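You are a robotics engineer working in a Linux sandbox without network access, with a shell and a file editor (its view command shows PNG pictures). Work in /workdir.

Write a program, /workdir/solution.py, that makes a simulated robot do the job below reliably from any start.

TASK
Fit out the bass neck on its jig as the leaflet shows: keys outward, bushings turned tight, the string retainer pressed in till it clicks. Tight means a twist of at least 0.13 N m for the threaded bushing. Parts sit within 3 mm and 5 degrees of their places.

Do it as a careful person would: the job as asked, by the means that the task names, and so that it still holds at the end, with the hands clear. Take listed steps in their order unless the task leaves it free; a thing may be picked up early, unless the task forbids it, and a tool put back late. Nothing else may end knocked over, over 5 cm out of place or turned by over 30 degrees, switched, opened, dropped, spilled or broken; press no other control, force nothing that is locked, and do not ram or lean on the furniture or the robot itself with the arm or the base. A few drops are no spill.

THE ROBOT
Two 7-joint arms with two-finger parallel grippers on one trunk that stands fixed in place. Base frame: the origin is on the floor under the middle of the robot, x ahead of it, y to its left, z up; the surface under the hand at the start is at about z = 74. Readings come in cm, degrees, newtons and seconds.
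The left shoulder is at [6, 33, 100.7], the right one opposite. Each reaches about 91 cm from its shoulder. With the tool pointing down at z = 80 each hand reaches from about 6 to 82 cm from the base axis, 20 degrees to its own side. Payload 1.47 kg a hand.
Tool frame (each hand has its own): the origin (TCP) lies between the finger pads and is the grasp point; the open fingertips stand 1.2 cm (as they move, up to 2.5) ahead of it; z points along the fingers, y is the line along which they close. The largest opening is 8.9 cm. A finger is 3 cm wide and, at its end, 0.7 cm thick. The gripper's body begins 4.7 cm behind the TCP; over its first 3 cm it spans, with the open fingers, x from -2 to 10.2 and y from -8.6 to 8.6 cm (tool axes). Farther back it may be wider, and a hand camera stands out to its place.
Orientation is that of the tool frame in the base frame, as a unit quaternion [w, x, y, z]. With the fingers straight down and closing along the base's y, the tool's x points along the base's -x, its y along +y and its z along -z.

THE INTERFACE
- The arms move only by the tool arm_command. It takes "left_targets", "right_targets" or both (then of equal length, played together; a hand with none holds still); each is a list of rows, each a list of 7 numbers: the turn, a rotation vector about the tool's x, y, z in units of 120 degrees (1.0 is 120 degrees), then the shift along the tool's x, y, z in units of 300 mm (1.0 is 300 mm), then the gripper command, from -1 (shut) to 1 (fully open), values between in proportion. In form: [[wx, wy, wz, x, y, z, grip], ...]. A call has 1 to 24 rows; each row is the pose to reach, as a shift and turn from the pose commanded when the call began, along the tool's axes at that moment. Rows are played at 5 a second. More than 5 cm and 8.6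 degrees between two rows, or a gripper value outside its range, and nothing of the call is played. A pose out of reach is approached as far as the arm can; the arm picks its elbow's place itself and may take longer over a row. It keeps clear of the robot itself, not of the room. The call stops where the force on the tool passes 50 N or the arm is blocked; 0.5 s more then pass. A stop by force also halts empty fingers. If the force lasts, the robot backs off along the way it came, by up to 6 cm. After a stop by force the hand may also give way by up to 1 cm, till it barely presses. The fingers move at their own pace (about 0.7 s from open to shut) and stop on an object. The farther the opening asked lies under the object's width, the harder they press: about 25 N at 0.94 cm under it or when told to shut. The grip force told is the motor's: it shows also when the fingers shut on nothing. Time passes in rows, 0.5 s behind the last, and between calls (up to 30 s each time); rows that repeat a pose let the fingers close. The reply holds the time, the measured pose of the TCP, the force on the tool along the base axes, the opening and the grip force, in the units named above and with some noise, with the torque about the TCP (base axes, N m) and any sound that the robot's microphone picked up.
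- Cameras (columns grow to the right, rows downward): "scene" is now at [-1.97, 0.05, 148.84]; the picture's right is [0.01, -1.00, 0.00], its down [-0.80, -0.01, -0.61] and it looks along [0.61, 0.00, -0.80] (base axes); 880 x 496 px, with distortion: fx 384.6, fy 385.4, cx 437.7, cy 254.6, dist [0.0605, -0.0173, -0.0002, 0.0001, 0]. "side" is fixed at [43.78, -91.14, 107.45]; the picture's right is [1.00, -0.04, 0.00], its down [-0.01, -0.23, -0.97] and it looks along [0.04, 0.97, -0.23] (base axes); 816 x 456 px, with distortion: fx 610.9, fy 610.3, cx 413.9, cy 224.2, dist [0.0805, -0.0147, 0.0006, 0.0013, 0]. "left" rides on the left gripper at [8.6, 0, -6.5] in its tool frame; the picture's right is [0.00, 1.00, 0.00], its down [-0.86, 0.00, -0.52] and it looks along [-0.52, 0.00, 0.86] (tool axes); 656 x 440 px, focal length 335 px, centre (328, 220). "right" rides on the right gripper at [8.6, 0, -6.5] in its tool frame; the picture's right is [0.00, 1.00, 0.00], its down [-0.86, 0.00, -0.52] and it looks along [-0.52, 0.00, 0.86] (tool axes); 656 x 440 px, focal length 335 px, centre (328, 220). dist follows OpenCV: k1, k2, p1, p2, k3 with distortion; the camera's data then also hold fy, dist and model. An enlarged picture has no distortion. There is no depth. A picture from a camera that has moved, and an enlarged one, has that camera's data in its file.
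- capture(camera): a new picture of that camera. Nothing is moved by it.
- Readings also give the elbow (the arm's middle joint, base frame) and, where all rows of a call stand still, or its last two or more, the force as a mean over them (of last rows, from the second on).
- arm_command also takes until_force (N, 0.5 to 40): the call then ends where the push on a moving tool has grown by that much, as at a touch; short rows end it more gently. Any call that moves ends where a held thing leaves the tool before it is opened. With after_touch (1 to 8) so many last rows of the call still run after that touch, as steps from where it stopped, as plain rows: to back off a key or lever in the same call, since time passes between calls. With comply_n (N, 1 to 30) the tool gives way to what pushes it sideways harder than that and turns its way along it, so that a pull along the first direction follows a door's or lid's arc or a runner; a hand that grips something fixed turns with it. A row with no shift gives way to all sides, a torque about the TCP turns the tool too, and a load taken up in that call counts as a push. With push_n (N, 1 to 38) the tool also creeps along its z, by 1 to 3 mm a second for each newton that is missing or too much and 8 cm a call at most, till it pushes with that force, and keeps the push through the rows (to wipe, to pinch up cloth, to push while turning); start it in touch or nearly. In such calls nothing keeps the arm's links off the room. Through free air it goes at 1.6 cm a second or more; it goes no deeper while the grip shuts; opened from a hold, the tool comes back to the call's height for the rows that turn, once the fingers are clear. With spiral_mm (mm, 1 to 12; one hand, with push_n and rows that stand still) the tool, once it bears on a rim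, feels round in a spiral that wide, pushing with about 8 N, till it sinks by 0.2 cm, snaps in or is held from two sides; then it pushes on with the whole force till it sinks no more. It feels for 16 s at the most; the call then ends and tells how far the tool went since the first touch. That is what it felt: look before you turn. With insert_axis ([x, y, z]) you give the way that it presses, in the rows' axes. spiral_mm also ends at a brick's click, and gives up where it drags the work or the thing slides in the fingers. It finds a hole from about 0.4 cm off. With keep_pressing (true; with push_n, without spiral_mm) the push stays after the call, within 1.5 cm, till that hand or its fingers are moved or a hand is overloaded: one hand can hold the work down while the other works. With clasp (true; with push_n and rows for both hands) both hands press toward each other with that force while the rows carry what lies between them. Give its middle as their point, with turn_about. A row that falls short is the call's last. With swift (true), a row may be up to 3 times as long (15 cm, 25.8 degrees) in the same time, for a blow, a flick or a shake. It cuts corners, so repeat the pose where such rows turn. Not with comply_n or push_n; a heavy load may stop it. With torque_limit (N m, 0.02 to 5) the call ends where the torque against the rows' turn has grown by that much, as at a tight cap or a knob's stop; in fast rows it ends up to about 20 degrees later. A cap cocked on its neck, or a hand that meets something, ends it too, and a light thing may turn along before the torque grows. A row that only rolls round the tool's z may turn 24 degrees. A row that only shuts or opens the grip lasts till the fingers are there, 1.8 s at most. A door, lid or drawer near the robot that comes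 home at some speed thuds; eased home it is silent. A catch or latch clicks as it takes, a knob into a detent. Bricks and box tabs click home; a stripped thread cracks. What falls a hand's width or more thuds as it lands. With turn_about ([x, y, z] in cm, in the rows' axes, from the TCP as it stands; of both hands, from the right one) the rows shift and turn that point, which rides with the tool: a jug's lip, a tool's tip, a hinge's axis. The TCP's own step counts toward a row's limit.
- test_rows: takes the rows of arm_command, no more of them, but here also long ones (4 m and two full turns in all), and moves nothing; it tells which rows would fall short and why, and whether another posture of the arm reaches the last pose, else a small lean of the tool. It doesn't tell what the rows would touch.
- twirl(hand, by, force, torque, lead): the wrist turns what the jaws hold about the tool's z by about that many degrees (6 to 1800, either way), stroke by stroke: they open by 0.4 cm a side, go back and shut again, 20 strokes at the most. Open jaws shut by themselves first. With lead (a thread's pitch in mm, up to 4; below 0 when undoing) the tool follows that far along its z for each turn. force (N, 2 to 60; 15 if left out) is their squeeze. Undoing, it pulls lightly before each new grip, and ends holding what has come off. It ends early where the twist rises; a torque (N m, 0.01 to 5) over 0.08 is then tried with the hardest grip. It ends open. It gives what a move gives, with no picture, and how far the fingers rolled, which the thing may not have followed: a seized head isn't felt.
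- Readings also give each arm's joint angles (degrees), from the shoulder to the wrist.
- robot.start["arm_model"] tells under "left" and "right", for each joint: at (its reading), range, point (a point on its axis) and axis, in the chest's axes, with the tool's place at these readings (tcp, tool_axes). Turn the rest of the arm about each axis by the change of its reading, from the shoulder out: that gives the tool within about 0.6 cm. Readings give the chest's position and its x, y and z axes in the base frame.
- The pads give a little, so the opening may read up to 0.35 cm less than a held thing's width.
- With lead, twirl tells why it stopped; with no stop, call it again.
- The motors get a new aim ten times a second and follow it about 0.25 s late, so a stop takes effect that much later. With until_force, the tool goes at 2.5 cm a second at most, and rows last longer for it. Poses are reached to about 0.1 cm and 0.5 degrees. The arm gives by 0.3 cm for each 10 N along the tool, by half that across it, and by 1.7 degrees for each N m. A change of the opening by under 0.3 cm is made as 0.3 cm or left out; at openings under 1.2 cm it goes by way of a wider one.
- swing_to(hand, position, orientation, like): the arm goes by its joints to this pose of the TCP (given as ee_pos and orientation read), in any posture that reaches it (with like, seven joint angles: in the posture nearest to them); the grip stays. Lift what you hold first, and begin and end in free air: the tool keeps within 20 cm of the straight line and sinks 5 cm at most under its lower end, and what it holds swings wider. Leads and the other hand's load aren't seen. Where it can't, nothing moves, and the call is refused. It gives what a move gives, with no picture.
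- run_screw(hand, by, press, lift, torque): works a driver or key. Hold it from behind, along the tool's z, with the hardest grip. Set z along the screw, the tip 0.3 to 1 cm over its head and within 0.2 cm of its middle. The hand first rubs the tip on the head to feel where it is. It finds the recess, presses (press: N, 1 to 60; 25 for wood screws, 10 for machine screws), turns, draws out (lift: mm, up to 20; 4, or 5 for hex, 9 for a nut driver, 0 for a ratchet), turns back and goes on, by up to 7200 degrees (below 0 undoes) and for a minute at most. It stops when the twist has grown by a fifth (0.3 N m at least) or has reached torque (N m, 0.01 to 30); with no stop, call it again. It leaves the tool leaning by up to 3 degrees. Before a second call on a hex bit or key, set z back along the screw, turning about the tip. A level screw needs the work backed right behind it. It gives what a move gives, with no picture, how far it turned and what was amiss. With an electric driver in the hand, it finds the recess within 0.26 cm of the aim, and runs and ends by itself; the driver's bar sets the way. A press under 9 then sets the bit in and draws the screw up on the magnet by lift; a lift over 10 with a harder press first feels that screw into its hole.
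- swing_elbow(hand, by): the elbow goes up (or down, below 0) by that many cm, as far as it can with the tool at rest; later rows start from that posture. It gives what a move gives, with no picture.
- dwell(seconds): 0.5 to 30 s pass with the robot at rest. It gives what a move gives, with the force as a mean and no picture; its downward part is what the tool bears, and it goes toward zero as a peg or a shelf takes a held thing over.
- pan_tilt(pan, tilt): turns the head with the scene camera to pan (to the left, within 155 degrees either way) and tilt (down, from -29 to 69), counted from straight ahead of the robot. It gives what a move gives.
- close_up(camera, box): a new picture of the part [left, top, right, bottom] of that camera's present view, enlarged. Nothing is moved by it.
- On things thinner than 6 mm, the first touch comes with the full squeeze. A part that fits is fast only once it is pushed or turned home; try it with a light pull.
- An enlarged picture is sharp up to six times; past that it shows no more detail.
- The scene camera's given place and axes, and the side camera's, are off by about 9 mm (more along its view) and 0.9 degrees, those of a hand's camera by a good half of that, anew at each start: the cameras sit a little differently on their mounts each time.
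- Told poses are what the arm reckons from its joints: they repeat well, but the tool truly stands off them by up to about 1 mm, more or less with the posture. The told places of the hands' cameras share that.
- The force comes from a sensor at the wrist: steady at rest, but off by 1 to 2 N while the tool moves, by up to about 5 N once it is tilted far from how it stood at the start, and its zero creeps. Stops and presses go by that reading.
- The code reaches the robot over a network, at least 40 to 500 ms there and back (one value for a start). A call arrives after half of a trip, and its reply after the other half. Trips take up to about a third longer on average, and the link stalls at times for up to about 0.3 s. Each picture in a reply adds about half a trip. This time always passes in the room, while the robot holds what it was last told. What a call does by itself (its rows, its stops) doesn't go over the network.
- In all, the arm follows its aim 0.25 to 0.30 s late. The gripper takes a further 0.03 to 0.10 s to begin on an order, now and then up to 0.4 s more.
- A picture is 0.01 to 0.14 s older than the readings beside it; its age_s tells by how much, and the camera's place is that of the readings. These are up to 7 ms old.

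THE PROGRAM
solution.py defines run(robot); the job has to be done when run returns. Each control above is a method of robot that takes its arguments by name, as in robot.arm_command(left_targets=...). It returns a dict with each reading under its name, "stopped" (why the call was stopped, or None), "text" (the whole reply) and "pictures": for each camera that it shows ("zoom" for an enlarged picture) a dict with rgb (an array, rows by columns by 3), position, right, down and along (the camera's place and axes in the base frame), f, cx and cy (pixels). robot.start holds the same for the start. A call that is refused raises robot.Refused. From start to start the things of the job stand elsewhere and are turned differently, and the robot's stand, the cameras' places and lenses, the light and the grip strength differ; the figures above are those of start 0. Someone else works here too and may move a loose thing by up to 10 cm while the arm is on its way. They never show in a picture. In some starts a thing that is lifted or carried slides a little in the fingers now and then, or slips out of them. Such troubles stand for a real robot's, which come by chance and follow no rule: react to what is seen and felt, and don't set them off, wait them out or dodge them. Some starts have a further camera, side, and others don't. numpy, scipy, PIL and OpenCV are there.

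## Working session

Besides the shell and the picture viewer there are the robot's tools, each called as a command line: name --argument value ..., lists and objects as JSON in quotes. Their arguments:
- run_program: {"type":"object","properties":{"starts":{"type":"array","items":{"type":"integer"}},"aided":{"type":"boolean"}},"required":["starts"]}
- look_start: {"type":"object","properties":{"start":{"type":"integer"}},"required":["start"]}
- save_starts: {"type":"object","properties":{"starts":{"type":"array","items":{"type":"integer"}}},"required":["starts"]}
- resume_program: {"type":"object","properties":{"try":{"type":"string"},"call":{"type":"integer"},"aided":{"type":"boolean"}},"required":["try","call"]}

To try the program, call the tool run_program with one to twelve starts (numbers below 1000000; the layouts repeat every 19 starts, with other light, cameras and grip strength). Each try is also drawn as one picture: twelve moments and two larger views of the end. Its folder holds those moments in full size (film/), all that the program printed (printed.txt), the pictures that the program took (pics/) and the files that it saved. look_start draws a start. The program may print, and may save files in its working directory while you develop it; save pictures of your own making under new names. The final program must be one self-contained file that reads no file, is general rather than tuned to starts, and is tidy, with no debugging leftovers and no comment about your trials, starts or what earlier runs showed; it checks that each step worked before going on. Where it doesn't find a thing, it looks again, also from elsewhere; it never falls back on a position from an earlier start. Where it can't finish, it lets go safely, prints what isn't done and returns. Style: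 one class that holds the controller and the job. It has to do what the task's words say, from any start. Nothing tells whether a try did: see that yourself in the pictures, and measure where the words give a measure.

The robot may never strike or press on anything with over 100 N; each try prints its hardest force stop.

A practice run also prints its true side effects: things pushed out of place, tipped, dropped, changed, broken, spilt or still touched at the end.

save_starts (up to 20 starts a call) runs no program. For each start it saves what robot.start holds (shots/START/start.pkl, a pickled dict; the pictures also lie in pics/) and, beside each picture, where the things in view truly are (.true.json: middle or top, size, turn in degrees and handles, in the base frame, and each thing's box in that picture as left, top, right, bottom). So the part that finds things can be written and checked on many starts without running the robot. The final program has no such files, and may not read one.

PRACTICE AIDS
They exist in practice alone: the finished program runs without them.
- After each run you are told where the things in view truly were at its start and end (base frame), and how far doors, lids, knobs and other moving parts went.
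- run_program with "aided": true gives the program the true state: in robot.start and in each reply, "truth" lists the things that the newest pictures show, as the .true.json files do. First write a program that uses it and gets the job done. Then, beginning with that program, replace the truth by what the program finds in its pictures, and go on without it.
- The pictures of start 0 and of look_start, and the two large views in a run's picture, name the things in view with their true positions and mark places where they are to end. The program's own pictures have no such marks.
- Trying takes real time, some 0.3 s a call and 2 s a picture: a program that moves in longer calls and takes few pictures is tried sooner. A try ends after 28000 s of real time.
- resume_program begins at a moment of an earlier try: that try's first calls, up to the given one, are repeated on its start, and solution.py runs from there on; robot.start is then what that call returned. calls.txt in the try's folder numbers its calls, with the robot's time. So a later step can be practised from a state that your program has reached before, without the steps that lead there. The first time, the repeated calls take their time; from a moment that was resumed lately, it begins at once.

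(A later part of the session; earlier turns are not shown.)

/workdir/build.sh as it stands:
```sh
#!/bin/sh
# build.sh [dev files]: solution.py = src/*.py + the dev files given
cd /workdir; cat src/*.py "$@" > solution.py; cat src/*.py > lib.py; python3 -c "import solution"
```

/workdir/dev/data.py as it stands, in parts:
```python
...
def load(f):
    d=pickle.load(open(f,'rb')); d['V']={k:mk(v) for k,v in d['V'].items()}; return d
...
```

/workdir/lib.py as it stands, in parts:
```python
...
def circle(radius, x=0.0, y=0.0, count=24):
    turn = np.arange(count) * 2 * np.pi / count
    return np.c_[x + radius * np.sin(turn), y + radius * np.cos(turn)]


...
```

```bash
cd /workdir; ls runs/038_start69/pics | grep png | awk '{print}' | sed -n '92,116p' | tr '\n' ' '; cat mont.py | head -20; cat runs/038_start69/pics/441_zoom.json
```

```text
363_zoom.png 366_zoom.png 369_zoom.png 372_zoom.png 376_zoom.png 379_zoom.png 381_zoom.png 384_zoom.png 389_zoom.png 399_zoom.png 403_zoom.png 405_zoom.png 408_zoom.png 419_zoom.png 421_zoom.png 424_zoom.png 433_zoom.png 435_zoom.png 441_zoom.png 446_left.png 449_left.png 451_left.png 454_right.png 456_right.png 458_right.png import sys,pickle
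from PIL import Image,ImageDraw
def load(f):
    if f.endswith('.pkl'): return Image.fromarray(pickle.load(open(f,'rb'))['pic']['rgb'])
    return Image.open(f).convert('RGB')
out=sys.argv[1]; cols=int(sys.argv[2]); w=int(sys.argv[3]); fs=sys.argv[4:]
ims=[load(f) for f in fs]
ims=[i.resize((w,int(i.height*w/i.width)),Image.LANCZOS) if i.width!=w else i for i in ims]
h=max(i.height for i in ims)
W=Image.new('RGB',(cols*w,h*((len(ims)+cols-1)//cols)))
for k,(i,f) in enumerate(zip(ims,fs)):
    ImageDraw.Draw(i).text((4,4),f.split('/')[-1],fill=(255,255,0)); W.paste(i,((k%cols)*w,(k//cols)*h))
W.save(out)
{"position": [50.91, 12.49, 83.55], "right": [0.9986, 0.0503, -0.0139], "down": [0.027, -0.2678, 0.9631], "along": [0.0447, -0.9622, -0.2688], "f": 1025.8, "cx": 386.2, "cy": 83.6, "age_s": 0.033}
```

```bash
cd /workdir; P=runs/038_start69/pics; python3 mont.py /tmp/a.png 4 400 $P/399_zoom.png $P/403_zoom.png $P/405_zoom.png $P/408_zoom.png $P/419_zoom.png $P/421_zoom.png $P/424_zoom.png $P/433_zoom.png $P/435_zoom.png $P/441_zoom.png $P/446_left.png $P/449_left.png
```

```text
(no output)
```

View /tmp/a.png

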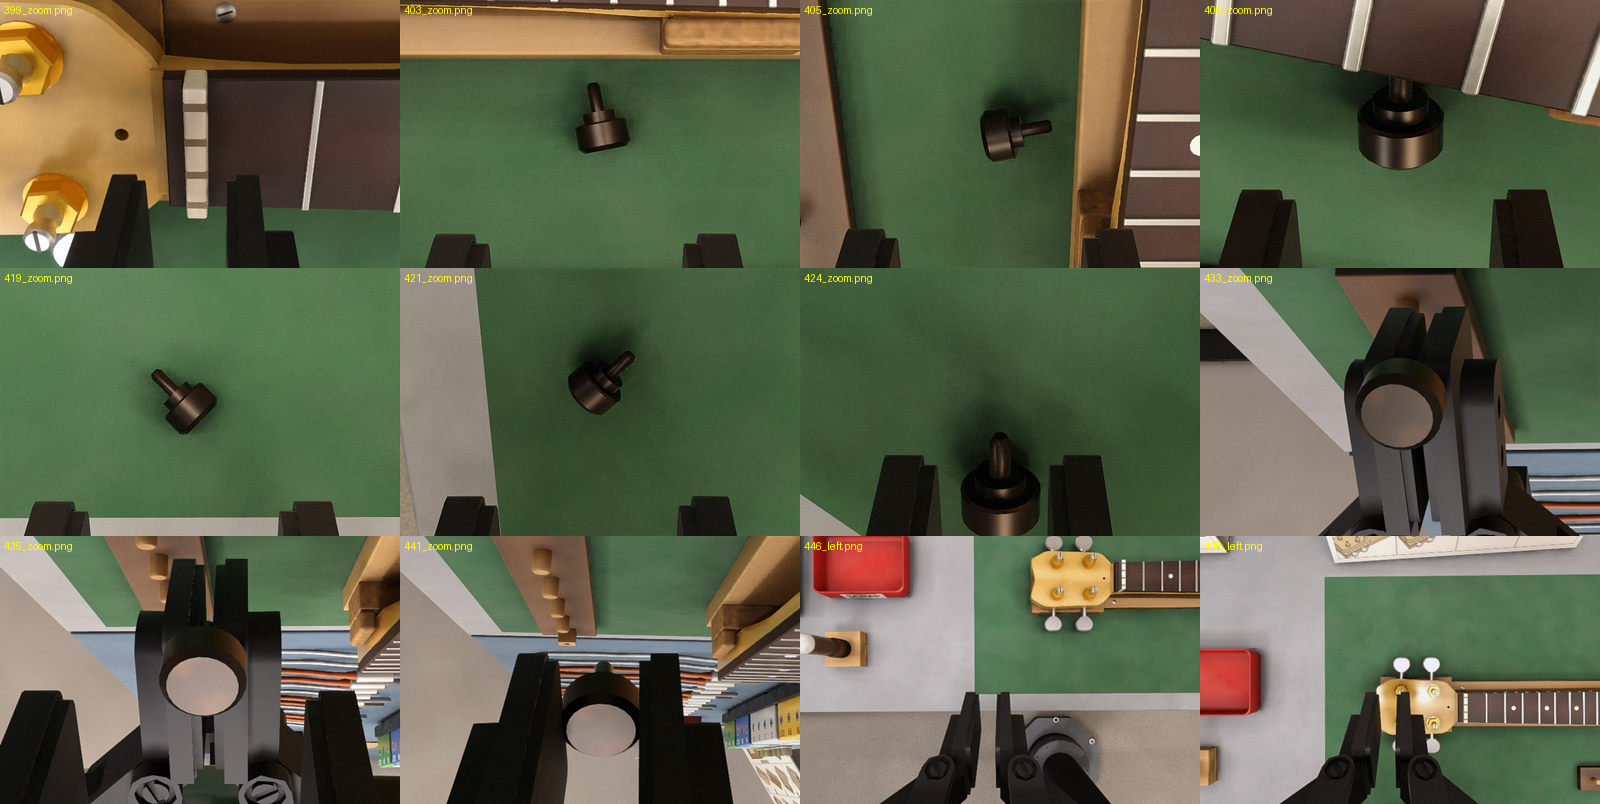

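```bash
cd /workdir; P=runs/038_start69/pics; python3 mont.py /tmp/a.png 3 600 $P/446_left.png $P/449_left.png $P/451_left.png $P/454_right.png $P/456_right.png $P/458_right.png $P/460_right.png $P/463_left.png $P/465_left.png; ls runs/038_start69/film; ls runs/038_start69/pics | grep -v "zoom\|left\|right" | head
```

```text
00_0s.png
01_49s.png
02_107s.png
03_175s.png
04_262s.png
05_514s.png
06_789s.png
07_1263s.png
08_1477s.png
09_1836s.png
10_2163s.png
11_2621s.png
000_scene.json
000_scene.png
000_side.json
000_side.png
```

View /tmp/a.png

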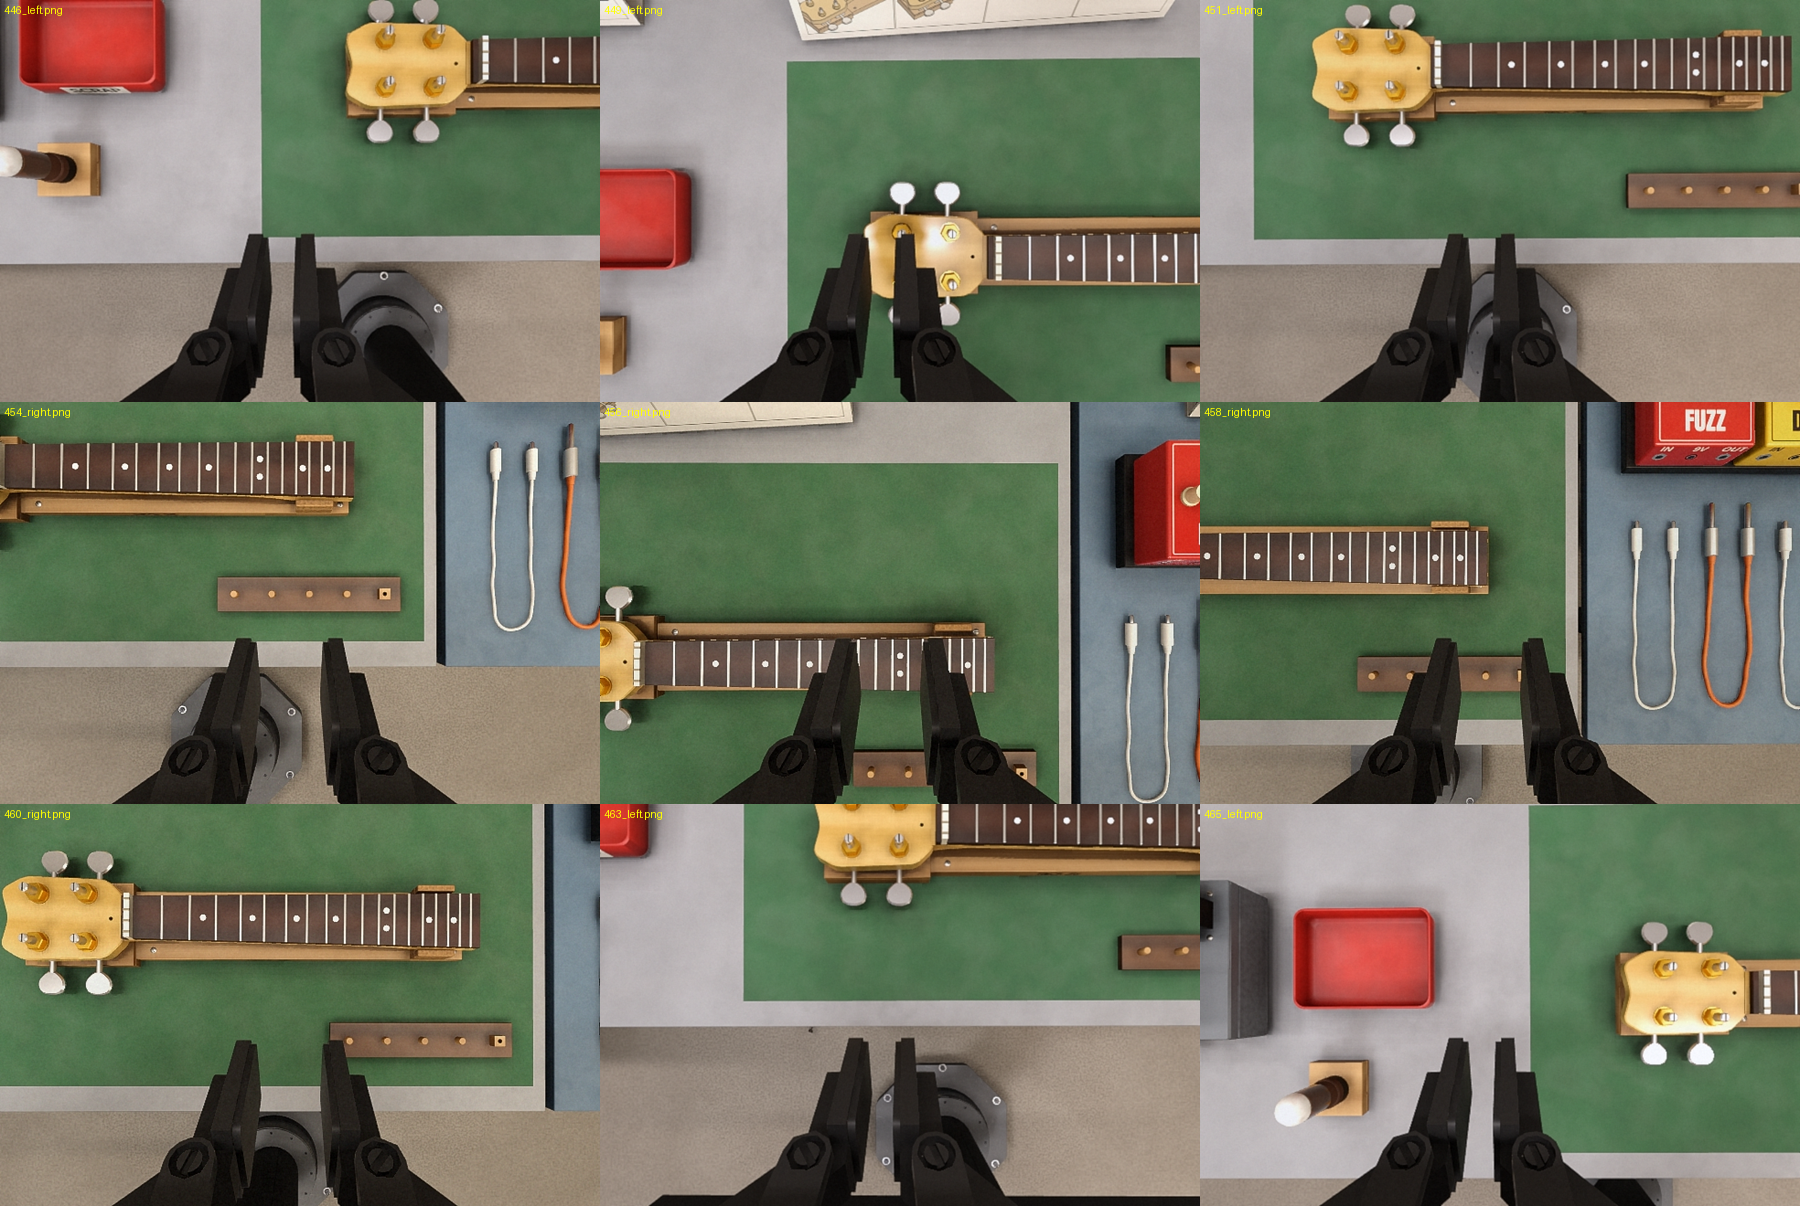

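```bash
cd /workdir; sed -n '318,420p' runs/038_start74/calls.txt | awk '{printf "%s %s %s | ", $1,$2,substr($4,1,5)} END {print ""}'; ls runs/038_start74/pics | grep png | sed -n '92,125p' | tr '\n' ' '
```

```text
318 1176.2 twirl | 319 1176.3 close | 320 1178.1 arm_c | 321 1180.5 swing | 322 1180.6 close | 323 1184.1 swing | 324 1184.2 close | 325 1187.8 swing | 326 1189.0 arm_c | 327 1189.1 close | 328 1191.6 arm_c | 329 1193.3 arm_c | 330 1194.5 arm_c | 331 1196.7 arm_c | 332 1197.7 arm_c | 333 1199.9 arm_c | 334 1201.2 arm_c | 335 1202.5 arm_c | 336 1204.4 swing | 337 1204.5 close | 338 1208.1 swing | 339 1208.2 close | 340 1210.0 swing | 341 1211.2 arm_c | 342 1211.3 close | 343 1213.8 arm_c | 344 1215.0 arm_c | 345 1216.2 arm_c | 346 1220.0 arm_c | 347 1220.2 close | 348 1221.3 arm_c | 349 1223.3 arm_c | 350 1224.5 arm_c | 351 1225.5 arm_c | 352 1226.7 arm_c | 353 1227.9 arm_c | 354 1233.3 arm_c | 355 1234.3 arm_c | 356 1235.5 arm_c | 357 1235.6 close | 358 1237.1 arm_c | 359 1240.0 swing | 360 1242.1 swing | 361 1242.2 close | 362 1245.3 swing | 363 1245.4 close | 364 1246.8 swing | 365 1248.0 arm_c | 366 1248.1 close | 367 1250.5 arm_c | 368 1252.0 arm_c | 369 1253.2 arm_c | 370 1258.6 arm_c | 371 1260.5 arm_c | 372 1261.7 arm_c | 373 1265.3 swing | 374 1265.4 close | 375 1266.7 arm_c | 376 1266.7 close | 377 1268.6 arm_c | 378 1270.0 arm_c | 379 1270.7 arm_c | 380 1271.9 arm_c | 381 1275.4 swing | 382 1276.6 arm_c | 383 1277.6 arm_c | 384 1281.2 swing | 385 1281.3 captu | 386 1284.3 swing | 387 1284.4 captu | 388 1286.2 swing | 389 1286.2 captu | 390 1290.3 swing | 391 1291.8 swing | 392 1291.9 captu | 393 1295.8 swing | 394 1295.8 captu | 395 1306.1 swing | 396 1306.2 close | 397 1309.8 swing | 398 1309.8 close | 399 1321.5 swing | 400 1322.9 swing | 401 1323.0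 captu | 402 1326.2 swing | 403 1326.3 captu | 404 1328.0 swing | 405 1328.1 captu | 406 1332.1 swing | 407 1333.5 swing | 408 1333.6 captu | 409 1337.5 swing | 410 1337.5 captu | 411 1347.5 swing | 412 1347.6 close | 413 1351.0 swing | 414 1351.1 close | 415 1362.5 swing | 416 1363.9 swing | 417 1364.0 captu | 418 1367.0 swing | 419 1367.1 captu | 420 1368.8 swing | 
349_zoom.png 353_zoom.png 356_zoom.png 359_zoom.png 362_zoom.png 365_zoom.png 369_zoom.png 371_zoom.png 374_zoom.png 384_zoom.png 386_zoom.png 389_zoom.png 394_zoom.png 404_zoom.png 408_zoom.png 411_zoom.png 414_zoom.png 422_zoom.png 424_zoom.png 433_left.png 435_left.png 437_left.png 440_right.png 442_right.png 444_zoom.png 446_zoom.png 450_left.png 452_left.png 454_left.png 457_right.png 459_right.png 461_zoom.png 463_zoom.png 466_left.png 
```

```bash
cd /workdir; P=runs/038_start74/pics; python3 mont.py /tmp/a.png 3 560 $P/408_zoom.png $P/411_zoom.png $P/414_zoom.png $P/422_zoom.png $P/424_zoom.png $P/433_left.png $P/437_left.png $P/444_zoom.png $P/446_zoom.png
```

```text
(no output)
```

View /tmp/a.png

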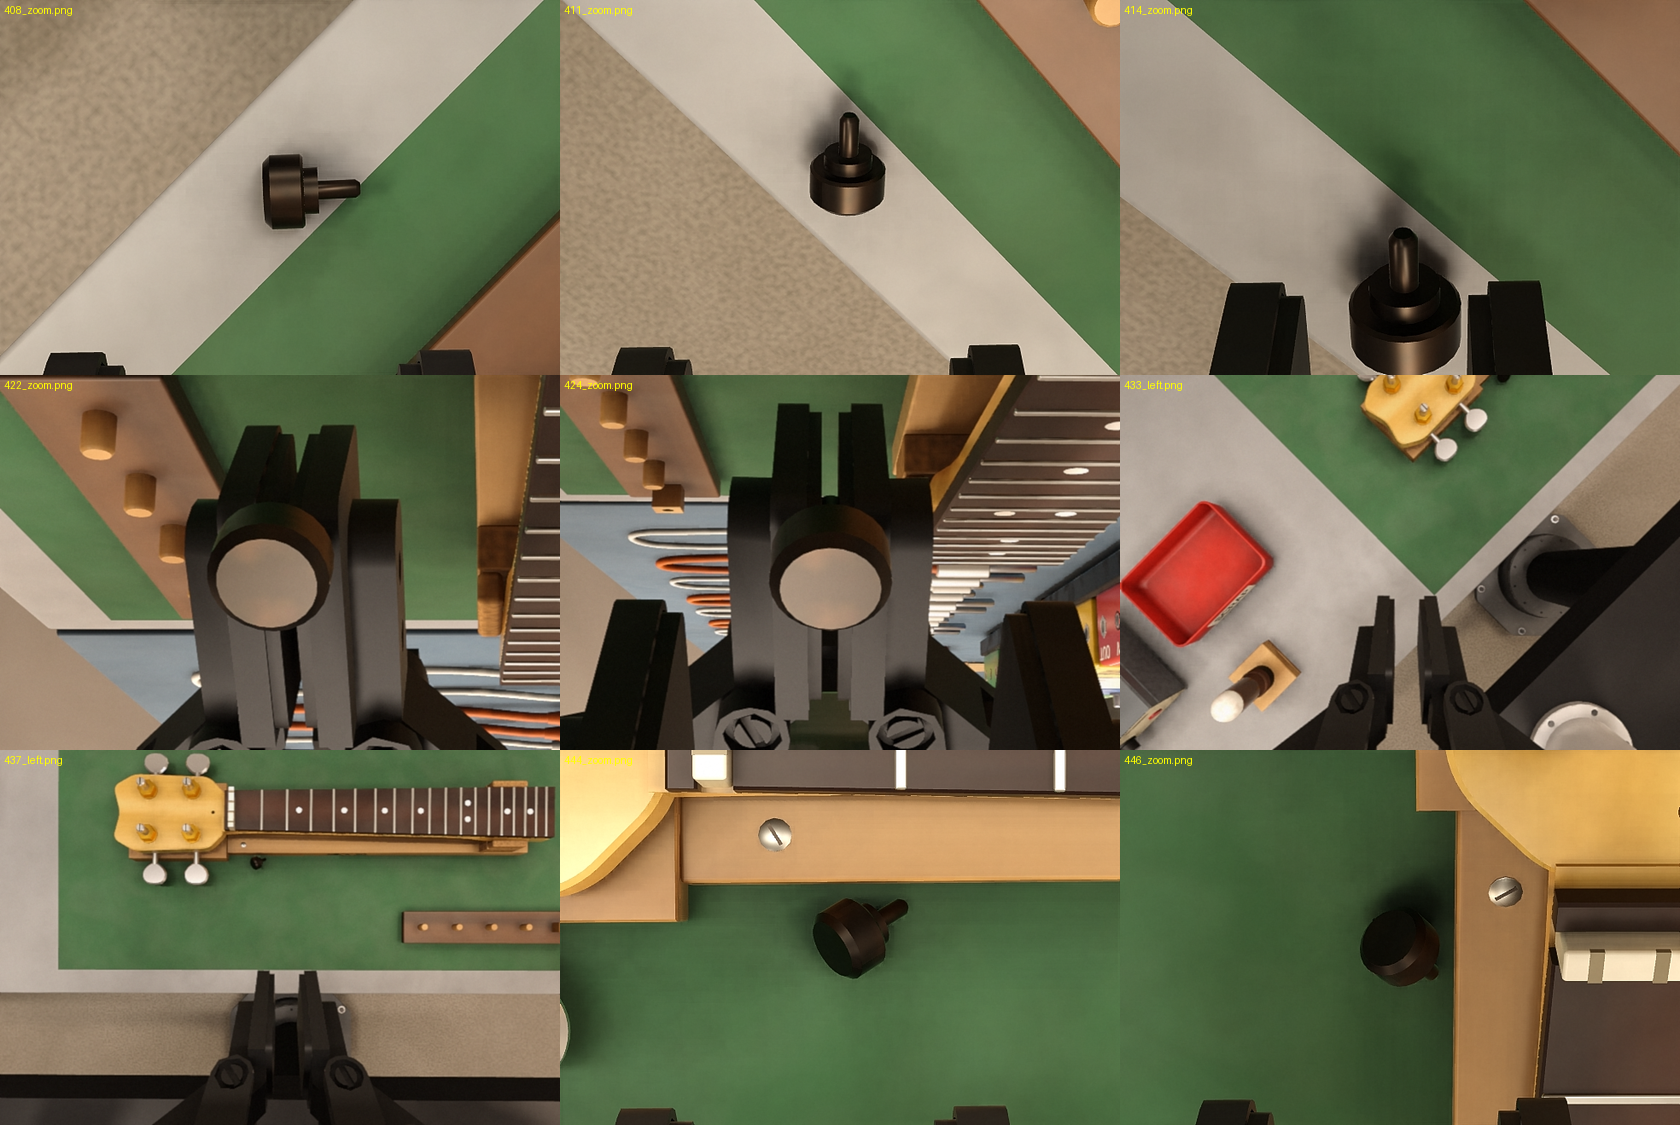

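```bash
cd /workdir; for d in runs/03[0-6]_start*/; do if [ -f $d/log.txt ]; then grep -H "^retainer:\|^bushing.*:\|^nut:\|^head.*:\|^neck:" $d/log.txt | sed 's/runs.//; s/.log.txt//'; fi; done; for d in runs/03[78]_start*/; do grep -H ":" $d/printed.txt | sed 's/runs.//; s/.printed.txt//' | uniq -c; done
```

```text
030_start21/:head 3: the head has moved
030_start21/:head 3: the head is not properly in the fingers
030_start22/:nut: the nut is not properly in the fingers
030_start22/:retainer: the retainer did not click
030_start23/:neck: the neck is not properly in the fingers
030_start23/:bushing 2: the bushing is not properly in the fingers
033_start27/:head 1: the head has moved
033_start27/:head 2: the head is not properly in the fingers
033_start30/:head 2: the head has moved
033_start32/:head 3: the head has moved
033_start33/:head 4: the head is not properly in the fingers
033_start34/:bushing 3: the bushing is not properly in the fingers
033_start35/:bushing 3: the bushing is not properly in the fingers
033_start37/:bushing 1: the bushing is not properly in the fingers
033_start38/:head 3: the head has moved
033_start38/:bushing 3: the bushing is not properly in the fingers
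034_start41/:head 1: the head has moved
034_start46/:head 4: the head has moved
034_start48/:head 3: the head is not properly in the fingers
034_start48/:bushing 4: the bushing did not go in
034_start48/:bushing 4: the bushing did not go in
034_start50/:retainer: the retainer is not properly in the fingers
      1 037_start51/:retainer: the retainer has moved
      1 037_start52/:head 2: the head has moved
      1 037_start52/:retainer: the retainer is not properly in the fingers
      1 037_start53/:head 3: the head has moved
      1 037_start53/:retainer: the retainer is not where it was seen
      1 037_start58/:bushing 3: the bushing has moved
      1 037_start60/:retainer: the retainer is not properly in the fingers
      1 037_start61/:bushing 4: the bushing has moved
      1 038_start63/:neck: the neck has moved
      1 038_start63/:bushing 4: the bushing has moved
      1 038_start66/:neck: the neck is not properly in the fingers
      1 038_start68/:head 2: the head has moved
      1 038_start68/:retainer: the retainer is not properly in the fingers
      1 038_start68/:retainer: the retainer is not where it was seen
      1 038_start69/:head 4: the head is not properly in the fingers
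      1 038_start69/:retainer: the retainer is not properly in the fingers
      2 038_start69/:retainer: no retainer was found
      1 038_start69/:retainer: the retainer is not where it was seen
      1 038_start69/:retainer: no retainer was found
      1 038_start69/:retainer: the retainer is not where it was seen
      1 038_start69/:retainer: no retainer was found
      1 038_start69/:retainer: the retainer is not where it was seen
      2 038_start69/:retainer: no retainer was found
      1 038_start69/:Not done: retainer
      1 038_start70/:head 2: the head has moved
      1 038_start72/:bushing 1: the bushing is not properly in the fingers
      1 038_start72/:bushing 1: the bushing could not be handed over
      1 038_start72/:bushing 1: the bushing is not properly in the fingers
      3 038_start72/:bushing 1: the bushing could not be handed over
      1 038_start72/:bushing 4: the bushing is not properly in the fingers
      2 038_start72/:retainer: the retainer is not properly in the fingers
      1 038_start74/:head 4: the head has moved
      1 038_start74/:retainer: the retainer is not properly in the fingers
      9 038_start74/:retainer: neither hand can get at the retainer
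      1 038_start74/:Not done: retainer
```

```bash
cd /workdir; ./lg 34:50 fit_retainer 170 | head -32; for s in 037_start52 037_start60 038_start68 038_start72; do echo == $s; tail -110 runs/$s/calls.txt | awk '{printf "%s:%.1f%s ", $1,$2-p,substr($4,1,2); p=$2} END {print ""}'; done
```

```text
== fit_retainer () call 332
 plan retainer give right w 0.4 o 1.4 lean 0 roll 0 to [ 55.06 -19.3 74.4 ] tilt 180 0.1s
 best inspect retainer [336, 338] sup 0.79 ev 14 [ 55.09 -19.24 74.8 ] yaw -168.6 tilt 90 d [ -0.04 0.06 -0.4 120.46 -13.6 120.46]
 plan retainer move right w 1.6 o 2.6 lean 0 roll 0 to [46.24 2.08 74.8 ] tilt 90 0.6s
 fit take retainer [341] sup 1.00 ev 6 [ 55.22 -19.15 74.8 ] yaw -168.5 tilt 90 d [ 0 -0.06 -0.14 -0.19 0 0. ]
#342 1332s move<take r n=3 {'uf': 5} [ 55.27 -19.08 76.85] yaw -168.6 tilt 0.1 w 2.72 F [0.2, -0.8, 0.7] 
#343 1333s grip<take r n=2 [ 55.27 -19.08 76.86] yaw -168.6 tilt 0.1 w 1.59 F [0.4, -0.7, 0.5] 
#344 1335s move<take r n=3 [ 55.26 -19.08 78.1 ] yaw -168.6 tilt 0.1 w 1.59 F [0.4, -0.9, 0.3] 
#345 1338s move<carry r n=14 [46.18 2.04 78.67] yaw -135.1 tilt 0.3 w 1.59 F [0.4, -0.6, 0.5] 
#346 1340s move<lower r n=2 [46.22 2.06 78.33] yaw -135.1 tilt 0.3 w 1.59 F [0.3, -0.7, 0.4] 
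#347 1342s move<lower r n=9 {'uf': 4} [46.22 2.1 76.85] yaw -135.1 tilt 0.3 w 1.59 F [0.4, -0.7, 0.7] r9 TOUCH
 -> lower -0.041
#348 1344s grip<release r n=2 [46.22 2.1 76.85] yaw -135.1 tilt 0.3 w 2.56 F [0.2, -0.8, 0.6] 
 plan retainer give right w 0.4 o 1.6 lean 0 roll 0 to [46.24 2.08 74.8 ] tilt 90 0.0s
 best inspect retainer [351, 353] sup 0.88 ev 19 [45.42 2.64 74.8 ] yaw -134.5 tilt 90 d [ 0 -0.98 0.18 -0.48 0 0. ]
 plan retainer give right w 0.4 o 1.6 lean 0 roll 0 to [45.42 2.64 74.8 ] tilt 90 0.0s
 fit take retainer [356] sup 0.94 ev 10 [45.36 2.76 74.8 ] yaw -134.6 tilt 90 d [ 0 -0.13 -0.04 0.05 0 0 ]
#357 1360s move<take r n=3 {'uf': 5} [46.99 4.53 76.78] yaw -134.5 tilt 0.2 w 1.56 F [0.5, -0.9, 0.6] 
#358 1362s grip<take r n=2 [46.99 4.52 76.79] yaw -134.5 tilt 0.2 w 0.40 F [0.5, -0.8, 0.5] 
#359 1363s move<take r n=3 [47.01 4.51 78.03] yaw -134.5 tilt 0.2 w 0.40 F [0.4, -0.7, 0.5] 
#360 1366s move<carry r n=7 [52.96 1.65 84.98] yaw -134.5 tilt 0.2 w 0.40 F [0.3, -0.7, 0.5] 
#361 1370s move<carry r n=24 [51.66 -2. 83.18] yaw 119.7 tilt 35.3 w 0.00 F [0.0, -0.4, 0.7] r22 the held thing left the tool
 {'heard': 'thud'}
retainer: the retainer is not properly in the fingers
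#362 1372s grip<release r n=2 [51.65 -2.04 83.17] yaw 119.9 tilt 35.3 w 1.00 F [-0.3, -0.3, 0.5] 
== fit_retainer () call 363
== survey () call 363
 fit spot board [366, 368, 370, 373, 375] sup 0.95 ev 109 [ 48.25 -22.38 74. ] yaw 90.0 tilt 0 d [ 0.03 0.07 0 0. 0 -0.04]
 fit spot retainer [366, 368, 370, 373, 375] sup 0.62 ev 15 [51.6 -0.75 74.4 ] yaw 0.2 tilt 180 d [ 0.07 0.05 0 0 0 -0.15]
 things [('board', [48.3, -22.4], 90), ('retainer', [51.6, -0.8], 0)]
 plan retainer give right w 0.4 o 1.4 lean 0 roll 0 to [51.6 -0.75 74.4 ] tilt 180 0.3s
 best inspect retainer [377, 379] sup 0.92 ev 16 [51.59 -0.77 74.88] yaw 150.6 tilt 62 d [ 0.01 -0.02 -0.48 -137.89 -36.32 -82.86]
== 037_start52
307:1173.8ar 308:1.5ar 309:4.3sw 310:4.2sw 311:0.1cl 312:3.7sw 313:0.1cl 314:2.5sw 315:1.3ar 316:0.1cl 317:2.6ar 318:1.4ar 319:1.3ar 320:2.9ar 321:0.1cl 322:1.3ar 323:1.8ar 324:1.3ar 325:1.0ar 326:1.3ar 327:1.3ar 328:5.4ar 329:1.1ar 330:1.3ar 331:0.1cl 332:2.4ar 333:1.5ar 334:1.0ar 335:1.3ar 336:1.2ar 337:0.1cl 338:2.3ar 339:2.9sw 340:4.1sw 341:0.1cl 342:3.5sw 343:0.1cl 344:3.2sw 345:1.5ar 346:0.1cl 347:2.6ar 348:1.2ar 349:1.3ar 350:1.5ar 351:1.2ar 352:1.3ar 353:3.5sw 354:2.8sw 355:0.1ca 356:2.0sw 357:0.1ca 358:1.8sw 359:0.1ca 360:3.9sw 361:3.2sw 362:0.2ca 363:1.9sw 364:0.1ca 365:11.7sw 366:4.0sw 367:0.2cl 368:3.6sw 369:0.1cl 370:2.6sw 371:1.3ar 372:0.1cl 373:2.6ar 374:1.3ar 375:1.3ar 376:3.7ar 377:1.0ar 378:2.4ar 379:1.3ar 380:1.4ar 381:2.5sw 382:4.2sw 383:0.2cl 384:3.6sw 385:0.1cl 386:3.0sw 387:1.3ar 388:0.1cl 389:2.6ar 390:1.5ar 391:1.3ar 392:2.1ar 393:5.4ar 394:1.3ar 395:3.7sw 396:0.2cl 397:1.3ar 398:0.2cl 399:1.9ar 400:1.5ar 401:1.2ar 402:1.5ar 403:3.6sw 404:0.1cl 405:5.5ar 406:0.1cl 407:1.3ar 408:2.3ar 409:1.3ar 410:1.1ar 411:1.2ar 412:1.3ar 413:5.4ar 414:1.1ar 415:1.3ar 416:2.9sw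 
== 037_start60
278:1052.3cl 279:2.9ar 280:1.5ar 281:1.5ar 282:2.7ar 283:0.3cl 284:1.6ar 285:3.5ar 286:1.6ar 287:1.3ar 288:61.7tw 289:0.3cl 290:1.6ar 291:76.5tw 292:0.3cl 293:1.6ar 294:11.4tw 295:0.4cl 296:1.6ar 297:11.5tw 298:0.3cl 299:1.7ar 300:11.5tw 301:0.3cl 302:1.8ar 303:2.5sw 304:0.3cl 305:2.2sw 306:0.4cl 307:5.1sw 308:1.5ar 309:0.3cl 310:2.9ar 311:1.4ar 312:1.5ar 313:4.2ar 314:0.3cl 315:1.6ar 316:2.1ar 317:1.5ar 318:1.3ar 319:1.6ar 320:1.5ar 321:5.7ar 322:1.3ar 323:1.7ar 324:0.3cl 325:2.2ar 326:3.3sw 327:1.9sw 328:0.3cl 329:2.3sw 330:0.3cl 331:3.0sw 332:2.9sw 333:1.6ar 334:0.4cl 335:2.9ar 336:1.4ar 337:1.6ar 338:2.5ar 339:1.5ar 340:1.7ar 341:4.3sw 342:0.2ca 343:2.3sw 344:0.3ca 345:2.0sw 346:0.3ca 347:4.3sw 348:3.1sw 349:0.3ca 350:2.1sw 351:0.3ca 352:12.8sw 353:0.3cl 354:2.2sw 355:0.5cl 356:2.9sw 357:1.6ar 358:0.3cl 359:2.9ar 360:1.5ar 361:1.5ar 362:5.7ar 363:2.6ar 364:1.5ar 365:3.4sw 366:0.3cl 367:1.7ar 368:0.4cl 369:2.4ar 370:1.7ar 371:1.5ar 372:1.5ar 373:3.3sw 374:0.3cl 375:6.1ar 376:1.8ar 377:0.4cl 378:1.7ar 379:2.5ar 380:1.6ar 381:1.4ar 382:1.4ar 383:1.5ar 384:5.7ar 385:1.3ar 386:1.4ar 387:3.2sw 
== 038_start68
309:1191.7ar 310:11.2tw 311:0.2cl 312:1.7ar 313:2.1sw 314:0.3cl 315:2.1sw 316:0.2cl 317:3.7sw 318:1.4ar 319:0.2cl 320:2.8ar 321:1.4ar 322:1.4ar 323:3.2ar 324:0.2cl 325:1.4ar 326:1.4ar 327:1.2ar 328:0.2cl 329:1.4ar 330:2.0ar 331:1.4ar 332:1.2ar 333:1.3ar 334:1.4ar 335:5.6ar 336:1.2ar 337:1.3ar 338:0.3cl 339:1.7ar 340:3.1sw 341:4.3sw 342:0.2cl 343:3.8sw 344:0.2cl 345:2.4sw 346:1.3ar 347:0.3cl 348:2.7ar 349:1.4ar 350:1.6ar 351:1.3ar 352:1.6ar 353:2.9sw 354:2.9sw 355:0.3ca 356:2.0sw 357:0.2ca 358:2.1sw 359:0.2ca 360:4.1sw 361:3.3sw 362:0.2ca 363:2.7sw 364:0.3ca 365:11.8sw 366:2.3sw 367:0.2cl 368:2.4sw 369:0.3cl 370:3.5sw 371:0.3cl 372:12.2sw 373:0.2ca 374:2.8sw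 375:0.2ca 376:2.7sw 377:0.2ca 378:4.1sw 379:3.3sw 380:0.3ca 381:2.0sw 382:0.3ca 383:10.4sw 384:0.3cl 385:3.8sw 386:0.2cl 387:2.8sw 388:1.4ar 389:0.2cl 390:2.8ar 391:1.4ar 392:1.4ar 393:5.6ar 394:2.6ar 395:2.1ar 396:3.3sw 397:0.3cl 398:1.5ar 399:0.2cl 400:2.4ar 401:1.5ar 402:1.4ar 403:1.4ar 404:3.2sw 405:0.3cl 406:5.8ar 407:2.0ar 408:0.2cl 409:1.4ar 410:2.4ar 411:1.4ar 412:1.2ar 413:1.4ar 414:1.4ar 415:5.5ar 416:1.2ar 417:1.4ar 418:2.9sw 
== 038_start72
539:1817.1cl 540:2.0ar 541:3.4sw 542:4.4sw 543:0.3cl 544:4.0sw 545:0.4cl 546:3.7sw 547:0.4cl 548:7.3sw 549:1.5ar 550:0.5cl 551:2.9ar 552:1.5ar 553:1.5ar 554:5.7ar 555:1.6ar 556:1.5ar 557:2.8sw 558:2.6sw 559:0.4ca 560:4.4sw 561:0.4ca 562:2.9sw 563:0.3ca 564:4.6sw 565:1.7sw 566:0.4ca 567:3.3sw 568:0.4ca 569:10.6sw 570:0.4cl 571:4.0sw 572:0.4cl 573:3.0sw 574:1.5ar 575:0.4cl 576:2.9ar 577:1.5ar 578:1.6ar 579:1.8ar 580:1.6ar 581:1.5ar 582:3.1sw 583:1.8sw 584:0.3ca 585:4.5sw 586:0.4ca 587:2.0sw 588:0.4ca 589:4.6sw 590:1.7sw 591:0.4ca 592:3.5sw 593:0.3ca 594:11.0sw 595:0.4cl 596:4.0sw 597:0.4cl 598:3.7sw 599:2.6sw 600:1.5ar 601:0.4cl 602:3.0ar 603:1.9ar 604:1.6ar 605:2.6ar 606:1.3ar 607:2.6ar 608:1.5ar 609:1.8ar 610:2.7sw 611:4.7sw 612:0.3cl 613:4.0sw 614:0.4cl 615:3.7sw 616:0.4cl 617:7.8sw 618:1.5ar 619:0.4cl 620:2.9ar 621:1.6ar 622:1.6ar 623:2.5ar 624:5.8ar 625:3.3ar 626:1.6ar 627:3.9sw 628:0.4cl 629:1.7ar 630:0.3cl 631:2.6ar 632:1.7ar 633:1.5ar 634:1.5ar 635:3.8sw 636:0.4cl 637:5.8ar 638:0.4cl 639:1.6ar 640:2.6ar 641:1.6ar 642:1.4ar 643:1.6ar 644:1.6ar 645:5.7ar 646:1.4ar 647:1.5ar 648:3.4sw 
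```

```bash
cd /workdir; cat > /tmp/p.py <<'E'
import json,glob,numpy as np,cv2
P='runs/038_start69/pics/'
ims=[]
for f in sorted(glob.glob(P+'*_left.json')+glob.glob(P+'*_right.json')+glob.glob(P+'*_zoom.json')):
    n=int(f.split('/')[-1][:3])
    if not 430<n<520: continue
    j=json.load(open(f)); d=np.array([34.4,45.8,0.7])-j['position']
    x,y,z=[d@np.array(j[k]) for k in('right','down','along')]
    u,v=j['f']*x/z+j['cx'],j['f']*y/z+j['cy']
    im=cv2.imread(f[:-4]+'png')
    ok=z>0 and 0<u<im.shape[1] and 0<v<im.shape[0]
    if ok:
        print(n,f[-9:],j['position'],round(u),round(v))
        c=cv2.getRectSubPix(im,(100,100),(u,v)); c=cv2.resize(c,(300,300),interpolation=cv2.INTER_CUBIC); cv2.circle(c,(150,150),30,(0,0,255),1); cv2.putText(c,str(n),(5,20),0,.7,(0,255,255),2); ims.append(c)
cv2.imwrite('/tmp/a.png',np.hstack(ims[:6]))
E
python3 /tmp/p.py
```

```text
446 left.json [47.42, 28.04, 109.88] 273 259
449 left.json [67.31, 19.25, 109.97] 246 322
451 left.json [47.63, 3.0, 109.96] 199 260
454 ight.json [47.47, -20.93, 109.97] 123 261
456 ight.json [67.53, -16.83, 110.02] 136 322
458 ight.json [56.63, -27.77, 109.97] 102 289
460 ight.json [52.46, -7.99, 110.03] 162 276
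463 left.json [42.47, 14.02, 109.95] 230 246
465 left.json [60.29, 36.06, 109.95] 298 301
467 left.json [64.48, 2.22, 109.95] 194 311
498 zoom.json [81.73, 48.79, 94.66] 196 122
507 left.json [47.38, 28.11, 109.97] 273 260
509 left.json [67.44, 19.13, 109.91] 245 321
511 left.json [47.49, 3.0, 109.98] 198 261
514 ight.json [47.51, -20.91, 109.99] 124 260
516 ight.json [67.58, -16.81, 109.99] 136 321
518 ight.json [56.6, -27.84, 110.04] 103 287
```

View /tmp/a.png

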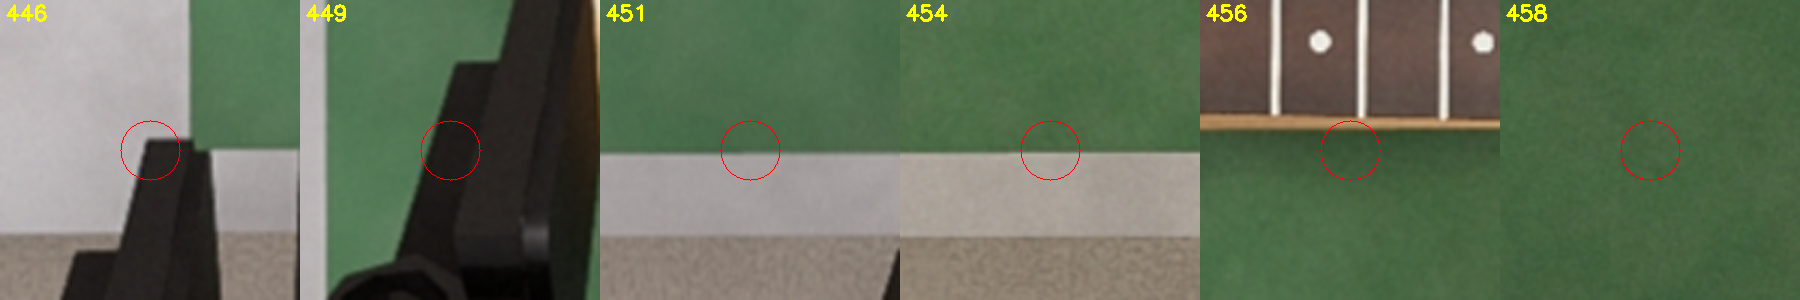

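```bash
cd /workdir; cp solution.py final_v3.py; cat > dev/x_watch.py <<'E'


def run(robot):
    s = robot.start
    print({k: s.get(k) for k in ('time', 'stopped', 'heard', 'left_ee_pos', 'left_orientation', 'left_width')})
    for i in range(12):
        r = robot.capture(camera='scene' if i % 2 == 0 else 'side')
        print(r['time'], r.get('heard'), [(t['centre'], t.get('yaw')) for t in r.get('truth', []) if 'retainer' in t['name']])
        if i > 5: robot.dwell(seconds=1)
E
./build.sh dev/x_watch.py
```

```text
(no output)
```

resume_program --try "038_start69" --call 392 --aided true

```text
start 69: the program crashed; ended at 1392 s after 1 calls; force stops 0; side effects: bn retainer on the floor; picture: runs/039_start69/film.png
truly, at the start (base frame, cm): machine head middle [56.9, 29.8, 76.4], turned -84.0 degrees; machine head middle [48.6, 11.1, 76.4], turned 119.0 degrees; machine head middle [65.7, 23.5, 76.4], turned -103.0 degrees; machine head middle [47.6, -4.9, 76.4], turned 123.0 degrees; bass neck middle [78.5, 3.2, 75.0], turned -93.0 degrees; bone nut middle [50.9, 3.1, 74.6], turned 159.0 degrees; threaded bushing middle [55.0, -2.2, 74.8], turned 163.0 degrees; threaded bushing middle [43.5, -31.2, 74.8], turned 1.0 degrees; threaded bushing middle [67.4, -22.6, 74.8], turned -138.0 degrees; threaded bushing middle [67.9, -10.1, 74.8], turned 153.0 degrees; string retainer middle [55.7, -19.2, 74.8], turned 11.0 degrees; bushing board middle [48.3, -22.5, 74.9], turned -90.0 degrees; burnt valve middle [50.8, 54.0, 79.2], turned -90.0 degrees; valve holder middle [50.8, 54.0, 74.9], turned -90.0 degrees; scrap tray middle [65.3, 50.5, 75.5], turned -90.0 degrees; power lead middle [52.5, -46.2, 74.2]
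truly, at the end (base frame, cm): machine head middle [56.7, 18.6, 77.6], turned -91.0 degrees; machine head middle [65.9, 13.5, 77.6], turned 89.0 degrees; machine head middle [65.9, 18.5, 77.6], turned 89.0 degrees; machine head middle [56.7, 13.5, 77.6], turned -90.0 degrees; bass neck middle [61.2, -2.2, 77.6], turned -90.0 degrees; bone nut middle [61.3, 8.8, 78.7], turned 90.0 degrees; threaded bushing middle [63.8, 18.5, 78.0], turned 124.0 degrees; threaded bushing middle [58.8, 13.5, 78.0], turned 66.0 degrees; threaded bushing middle [58.8, 18.5, 78.0], turned -116.0 degrees; threaded bushing middle [63.8, 13.5, 78.0], turned -175.0 degrees; string retainer middle [46.2, 28.2, 74.8], turned 111.0 degrees; bushing board middle [48.3, -22.5, 74.9], turned -90.0 degrees; power lead middle [52.5, -46.2, 74.2]; patch lead middle [52.3, -54.7, 74.3]; power lead middle [52.5, -63.4, 74.2]; leaflet middle [96.8, 9.6, 87.3], turned -87.0 degrees
{'time': 1391.4, 'stopped': 'stopped in row 9 (left hand): the held thing left the tool; the commanded pose is now the measured one', 'heard': None, 'left_ee_pos': [54.87, 5.13, 84.07], 'left_orientation': [0.116, 0.839, 0.487, -0.212], 'left_width': 0.0}
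Traceback (most recent call last):
  File "solution.py", line 1540, in run
    print(r['time'], r.get('heard'), [(t['centre'], t.get('yaw')) for t in r.get('truth', []) if 'retainer' in t['name']])
          ~^^^^^^^^
KeyError: 'time'
```

```bash
cd /workdir; sed -n '120,330p' runs/038_start72/calls.txt | awk '{printf "%s:%.1f%s ", $1,$2-p,substr($4,1,2); p=$2} END {print ""}'; ls runs/038_start72/pics | grep png | sed -n '40,110p' | sed 's/.png//' | tr '\n' ' '
```

```text
120:253.9ar 121:0.4cl 122:4.2ar 123:5.9ar 124:2.6ar 125:2.2ar 126:0.4cl 127:1.7ar 128:5.0ar 129:1.6ar 130:1.7ar 131:2.4sw 132:1.3ar 133:1.7ar 134:1.7ar 135:6.1ar 136:1.3ar 137:1.7ar 138:2.5sw 139:0.3cl 140:4.0sw 141:0.3cl 142:2.8sw 143:1.5ar 144:0.4cl 145:3.0ar 146:1.5ar 147:1.5ar 148:2.1ar 149:1.5ar 150:1.5ar 151:3.6sw 152:0.4ca 153:4.4sw 154:0.5ca 155:2.2sw 156:0.4ca 157:4.5sw 158:1.8sw 159:0.4ca 160:3.3sw 161:0.3ca 162:13.1sw 163:4.6sw 164:0.4cl 165:4.0sw 166:0.3cl 167:3.4sw 168:2.6sw 169:1.7ar 170:0.4cl 171:3.0ar 172:1.5ar 173:1.7ar 174:5.8ar 175:3.2ar 176:1.7ar 177:3.1sw 178:0.4cl 179:1.7ar 180:0.4cl 181:3.2sw 182:5.9ar 183:3.1ar 184:1.4ar 185:2.4ar 186:1.6ar 187:1.7ar 188:2.7sw 189:2.6sw 190:0.4ca 191:4.4sw 192:0.4ca 193:2.1sw 194:0.3ca 195:5.4sw 196:1.7sw 197:0.4ca 198:3.3sw 199:0.4ca 200:13.1sw 201:4.7sw 202:0.4cl 203:4.0sw 204:0.3cl 205:3.5sw 206:2.7sw 207:1.5ar 208:0.4cl 209:3.0ar 210:1.5ar 211:1.6ar 212:2.5ar 213:2.6sw 214:1.9sw 215:0.4ca 216:4.4sw 217:0.4ca 218:2.2sw 219:0.4ca 220:4.5sw 221:1.8sw 222:0.4ca 223:3.4sw 224:0.4ca 225:13.3sw 226:4.6sw 227:0.4cl 228:4.0sw 229:0.4cl 230:3.3sw 231:3.0sw 232:1.5ar 233:0.4cl 234:2.9ar 235:1.5ar 236:1.6ar 237:5.8ar 238:2.7ar 239:1.3ar 240:3.9sw 241:0.4cl 242:1.6ar 243:0.4cl 244:4.2sw 245:5.8ar 246:2.7ar 247:1.3ar 248:2.6ar 249:1.5ar 250:1.7ar 251:3.1sw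 252:1.9sw 253:0.4ca 254:4.5sw 255:0.3ca 256:2.2sw 257:0.5ca 258:4.5sw 259:1.8sw 260:0.3ca 261:3.5sw 262:0.4ca 263:13.0sw 264:4.6sw 265:0.4cl 266:4.0sw 267:0.4cl 268:3.3sw 269:3.1sw 270:1.5ar 271:0.3cl 272:2.9ar 273:1.6ar 274:1.6ar 275:5.9ar 276:2.7ar 277:1.4ar 278:3.8sw 279:0.4cl 280:1.7ar 281:0.4cl 282:4.2sw 283:6.0ar 284:2.7ar 285:1.2ar 286:2.6ar 287:1.5ar 288:1.7ar 289:3.1sw 290:1.8sw 291:0.4ca 292:4.5sw 293:0.4ca 294:2.0sw 295:0.4ca 296:4.6sw 297:1.8sw 298:0.3ca 299:4.1sw 300:0.4ca 301:13.3sw 302:4.7sw 303:0.3cl 304:4.0sw 305:0.4cl 306:3.2sw 307:3.3sw 308:1.5ar 309:0.4cl 310:2.9ar 311:1.5ar 312:1.6ar 313:5.9ar 314:2.7ar 315:1.3ar 316:3.8sw 317:0.5cl 318:1.7ar 319:0.4cl 320:4.1sw 321:5.9ar 322:2.7ar 323:1.3ar 324:2.4ar 325:1.6ar 326:1.7ar 327:3.9sw 328:2.5sw 329:0.5ca 330:4.6sw 
135_zoom 138_zoom 140_zoom 143_zoom 148_zoom 154_zoom 169_zoom 171_zoom 174_zoom 183_left 185_left 188_left 191_right 193_right 197_zoom 199_zoom 203_zoom 212_zoom 214_zoom 226_left 228_left 230_left 233_right 235_right 239_zoom 241_zoom 245_zoom 253_left 255_left 257_left 260_right 262_right 266_zoom 268_zoom 272_zoom 281_zoom 283_zoom 294_left 296_left 298_left 301_right 303_right 307_zoom 309_zoom 313_zoom 322_zoom 324_zoom 334_left 337_left 339_left 342_right 344_right 347_zoom 350_zoom 354_zoom 362_zoom 364_zoom 375_left 377_left 379_left 382_right 384_right 387_right 389_right 392_left 394_left 396_left 398_zoom 401_zoom 405_zoom 413_zoom 
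```

```bash
cd /workdir; P=runs/038_start72/pics; python3 mont.py /tmp/a.png 4 420 $P/199_zoom.png $P/203_zoom.png $P/212_zoom.png $P/214_zoom.png $P/268_zoom.png $P/272_zoom.png $P/281_zoom.png $P/283_zoom.png $P/401_zoom.png $P/405_zoom.png $P/413_zoom.png $P/415_zoom.png
```

```text
(no output)
```

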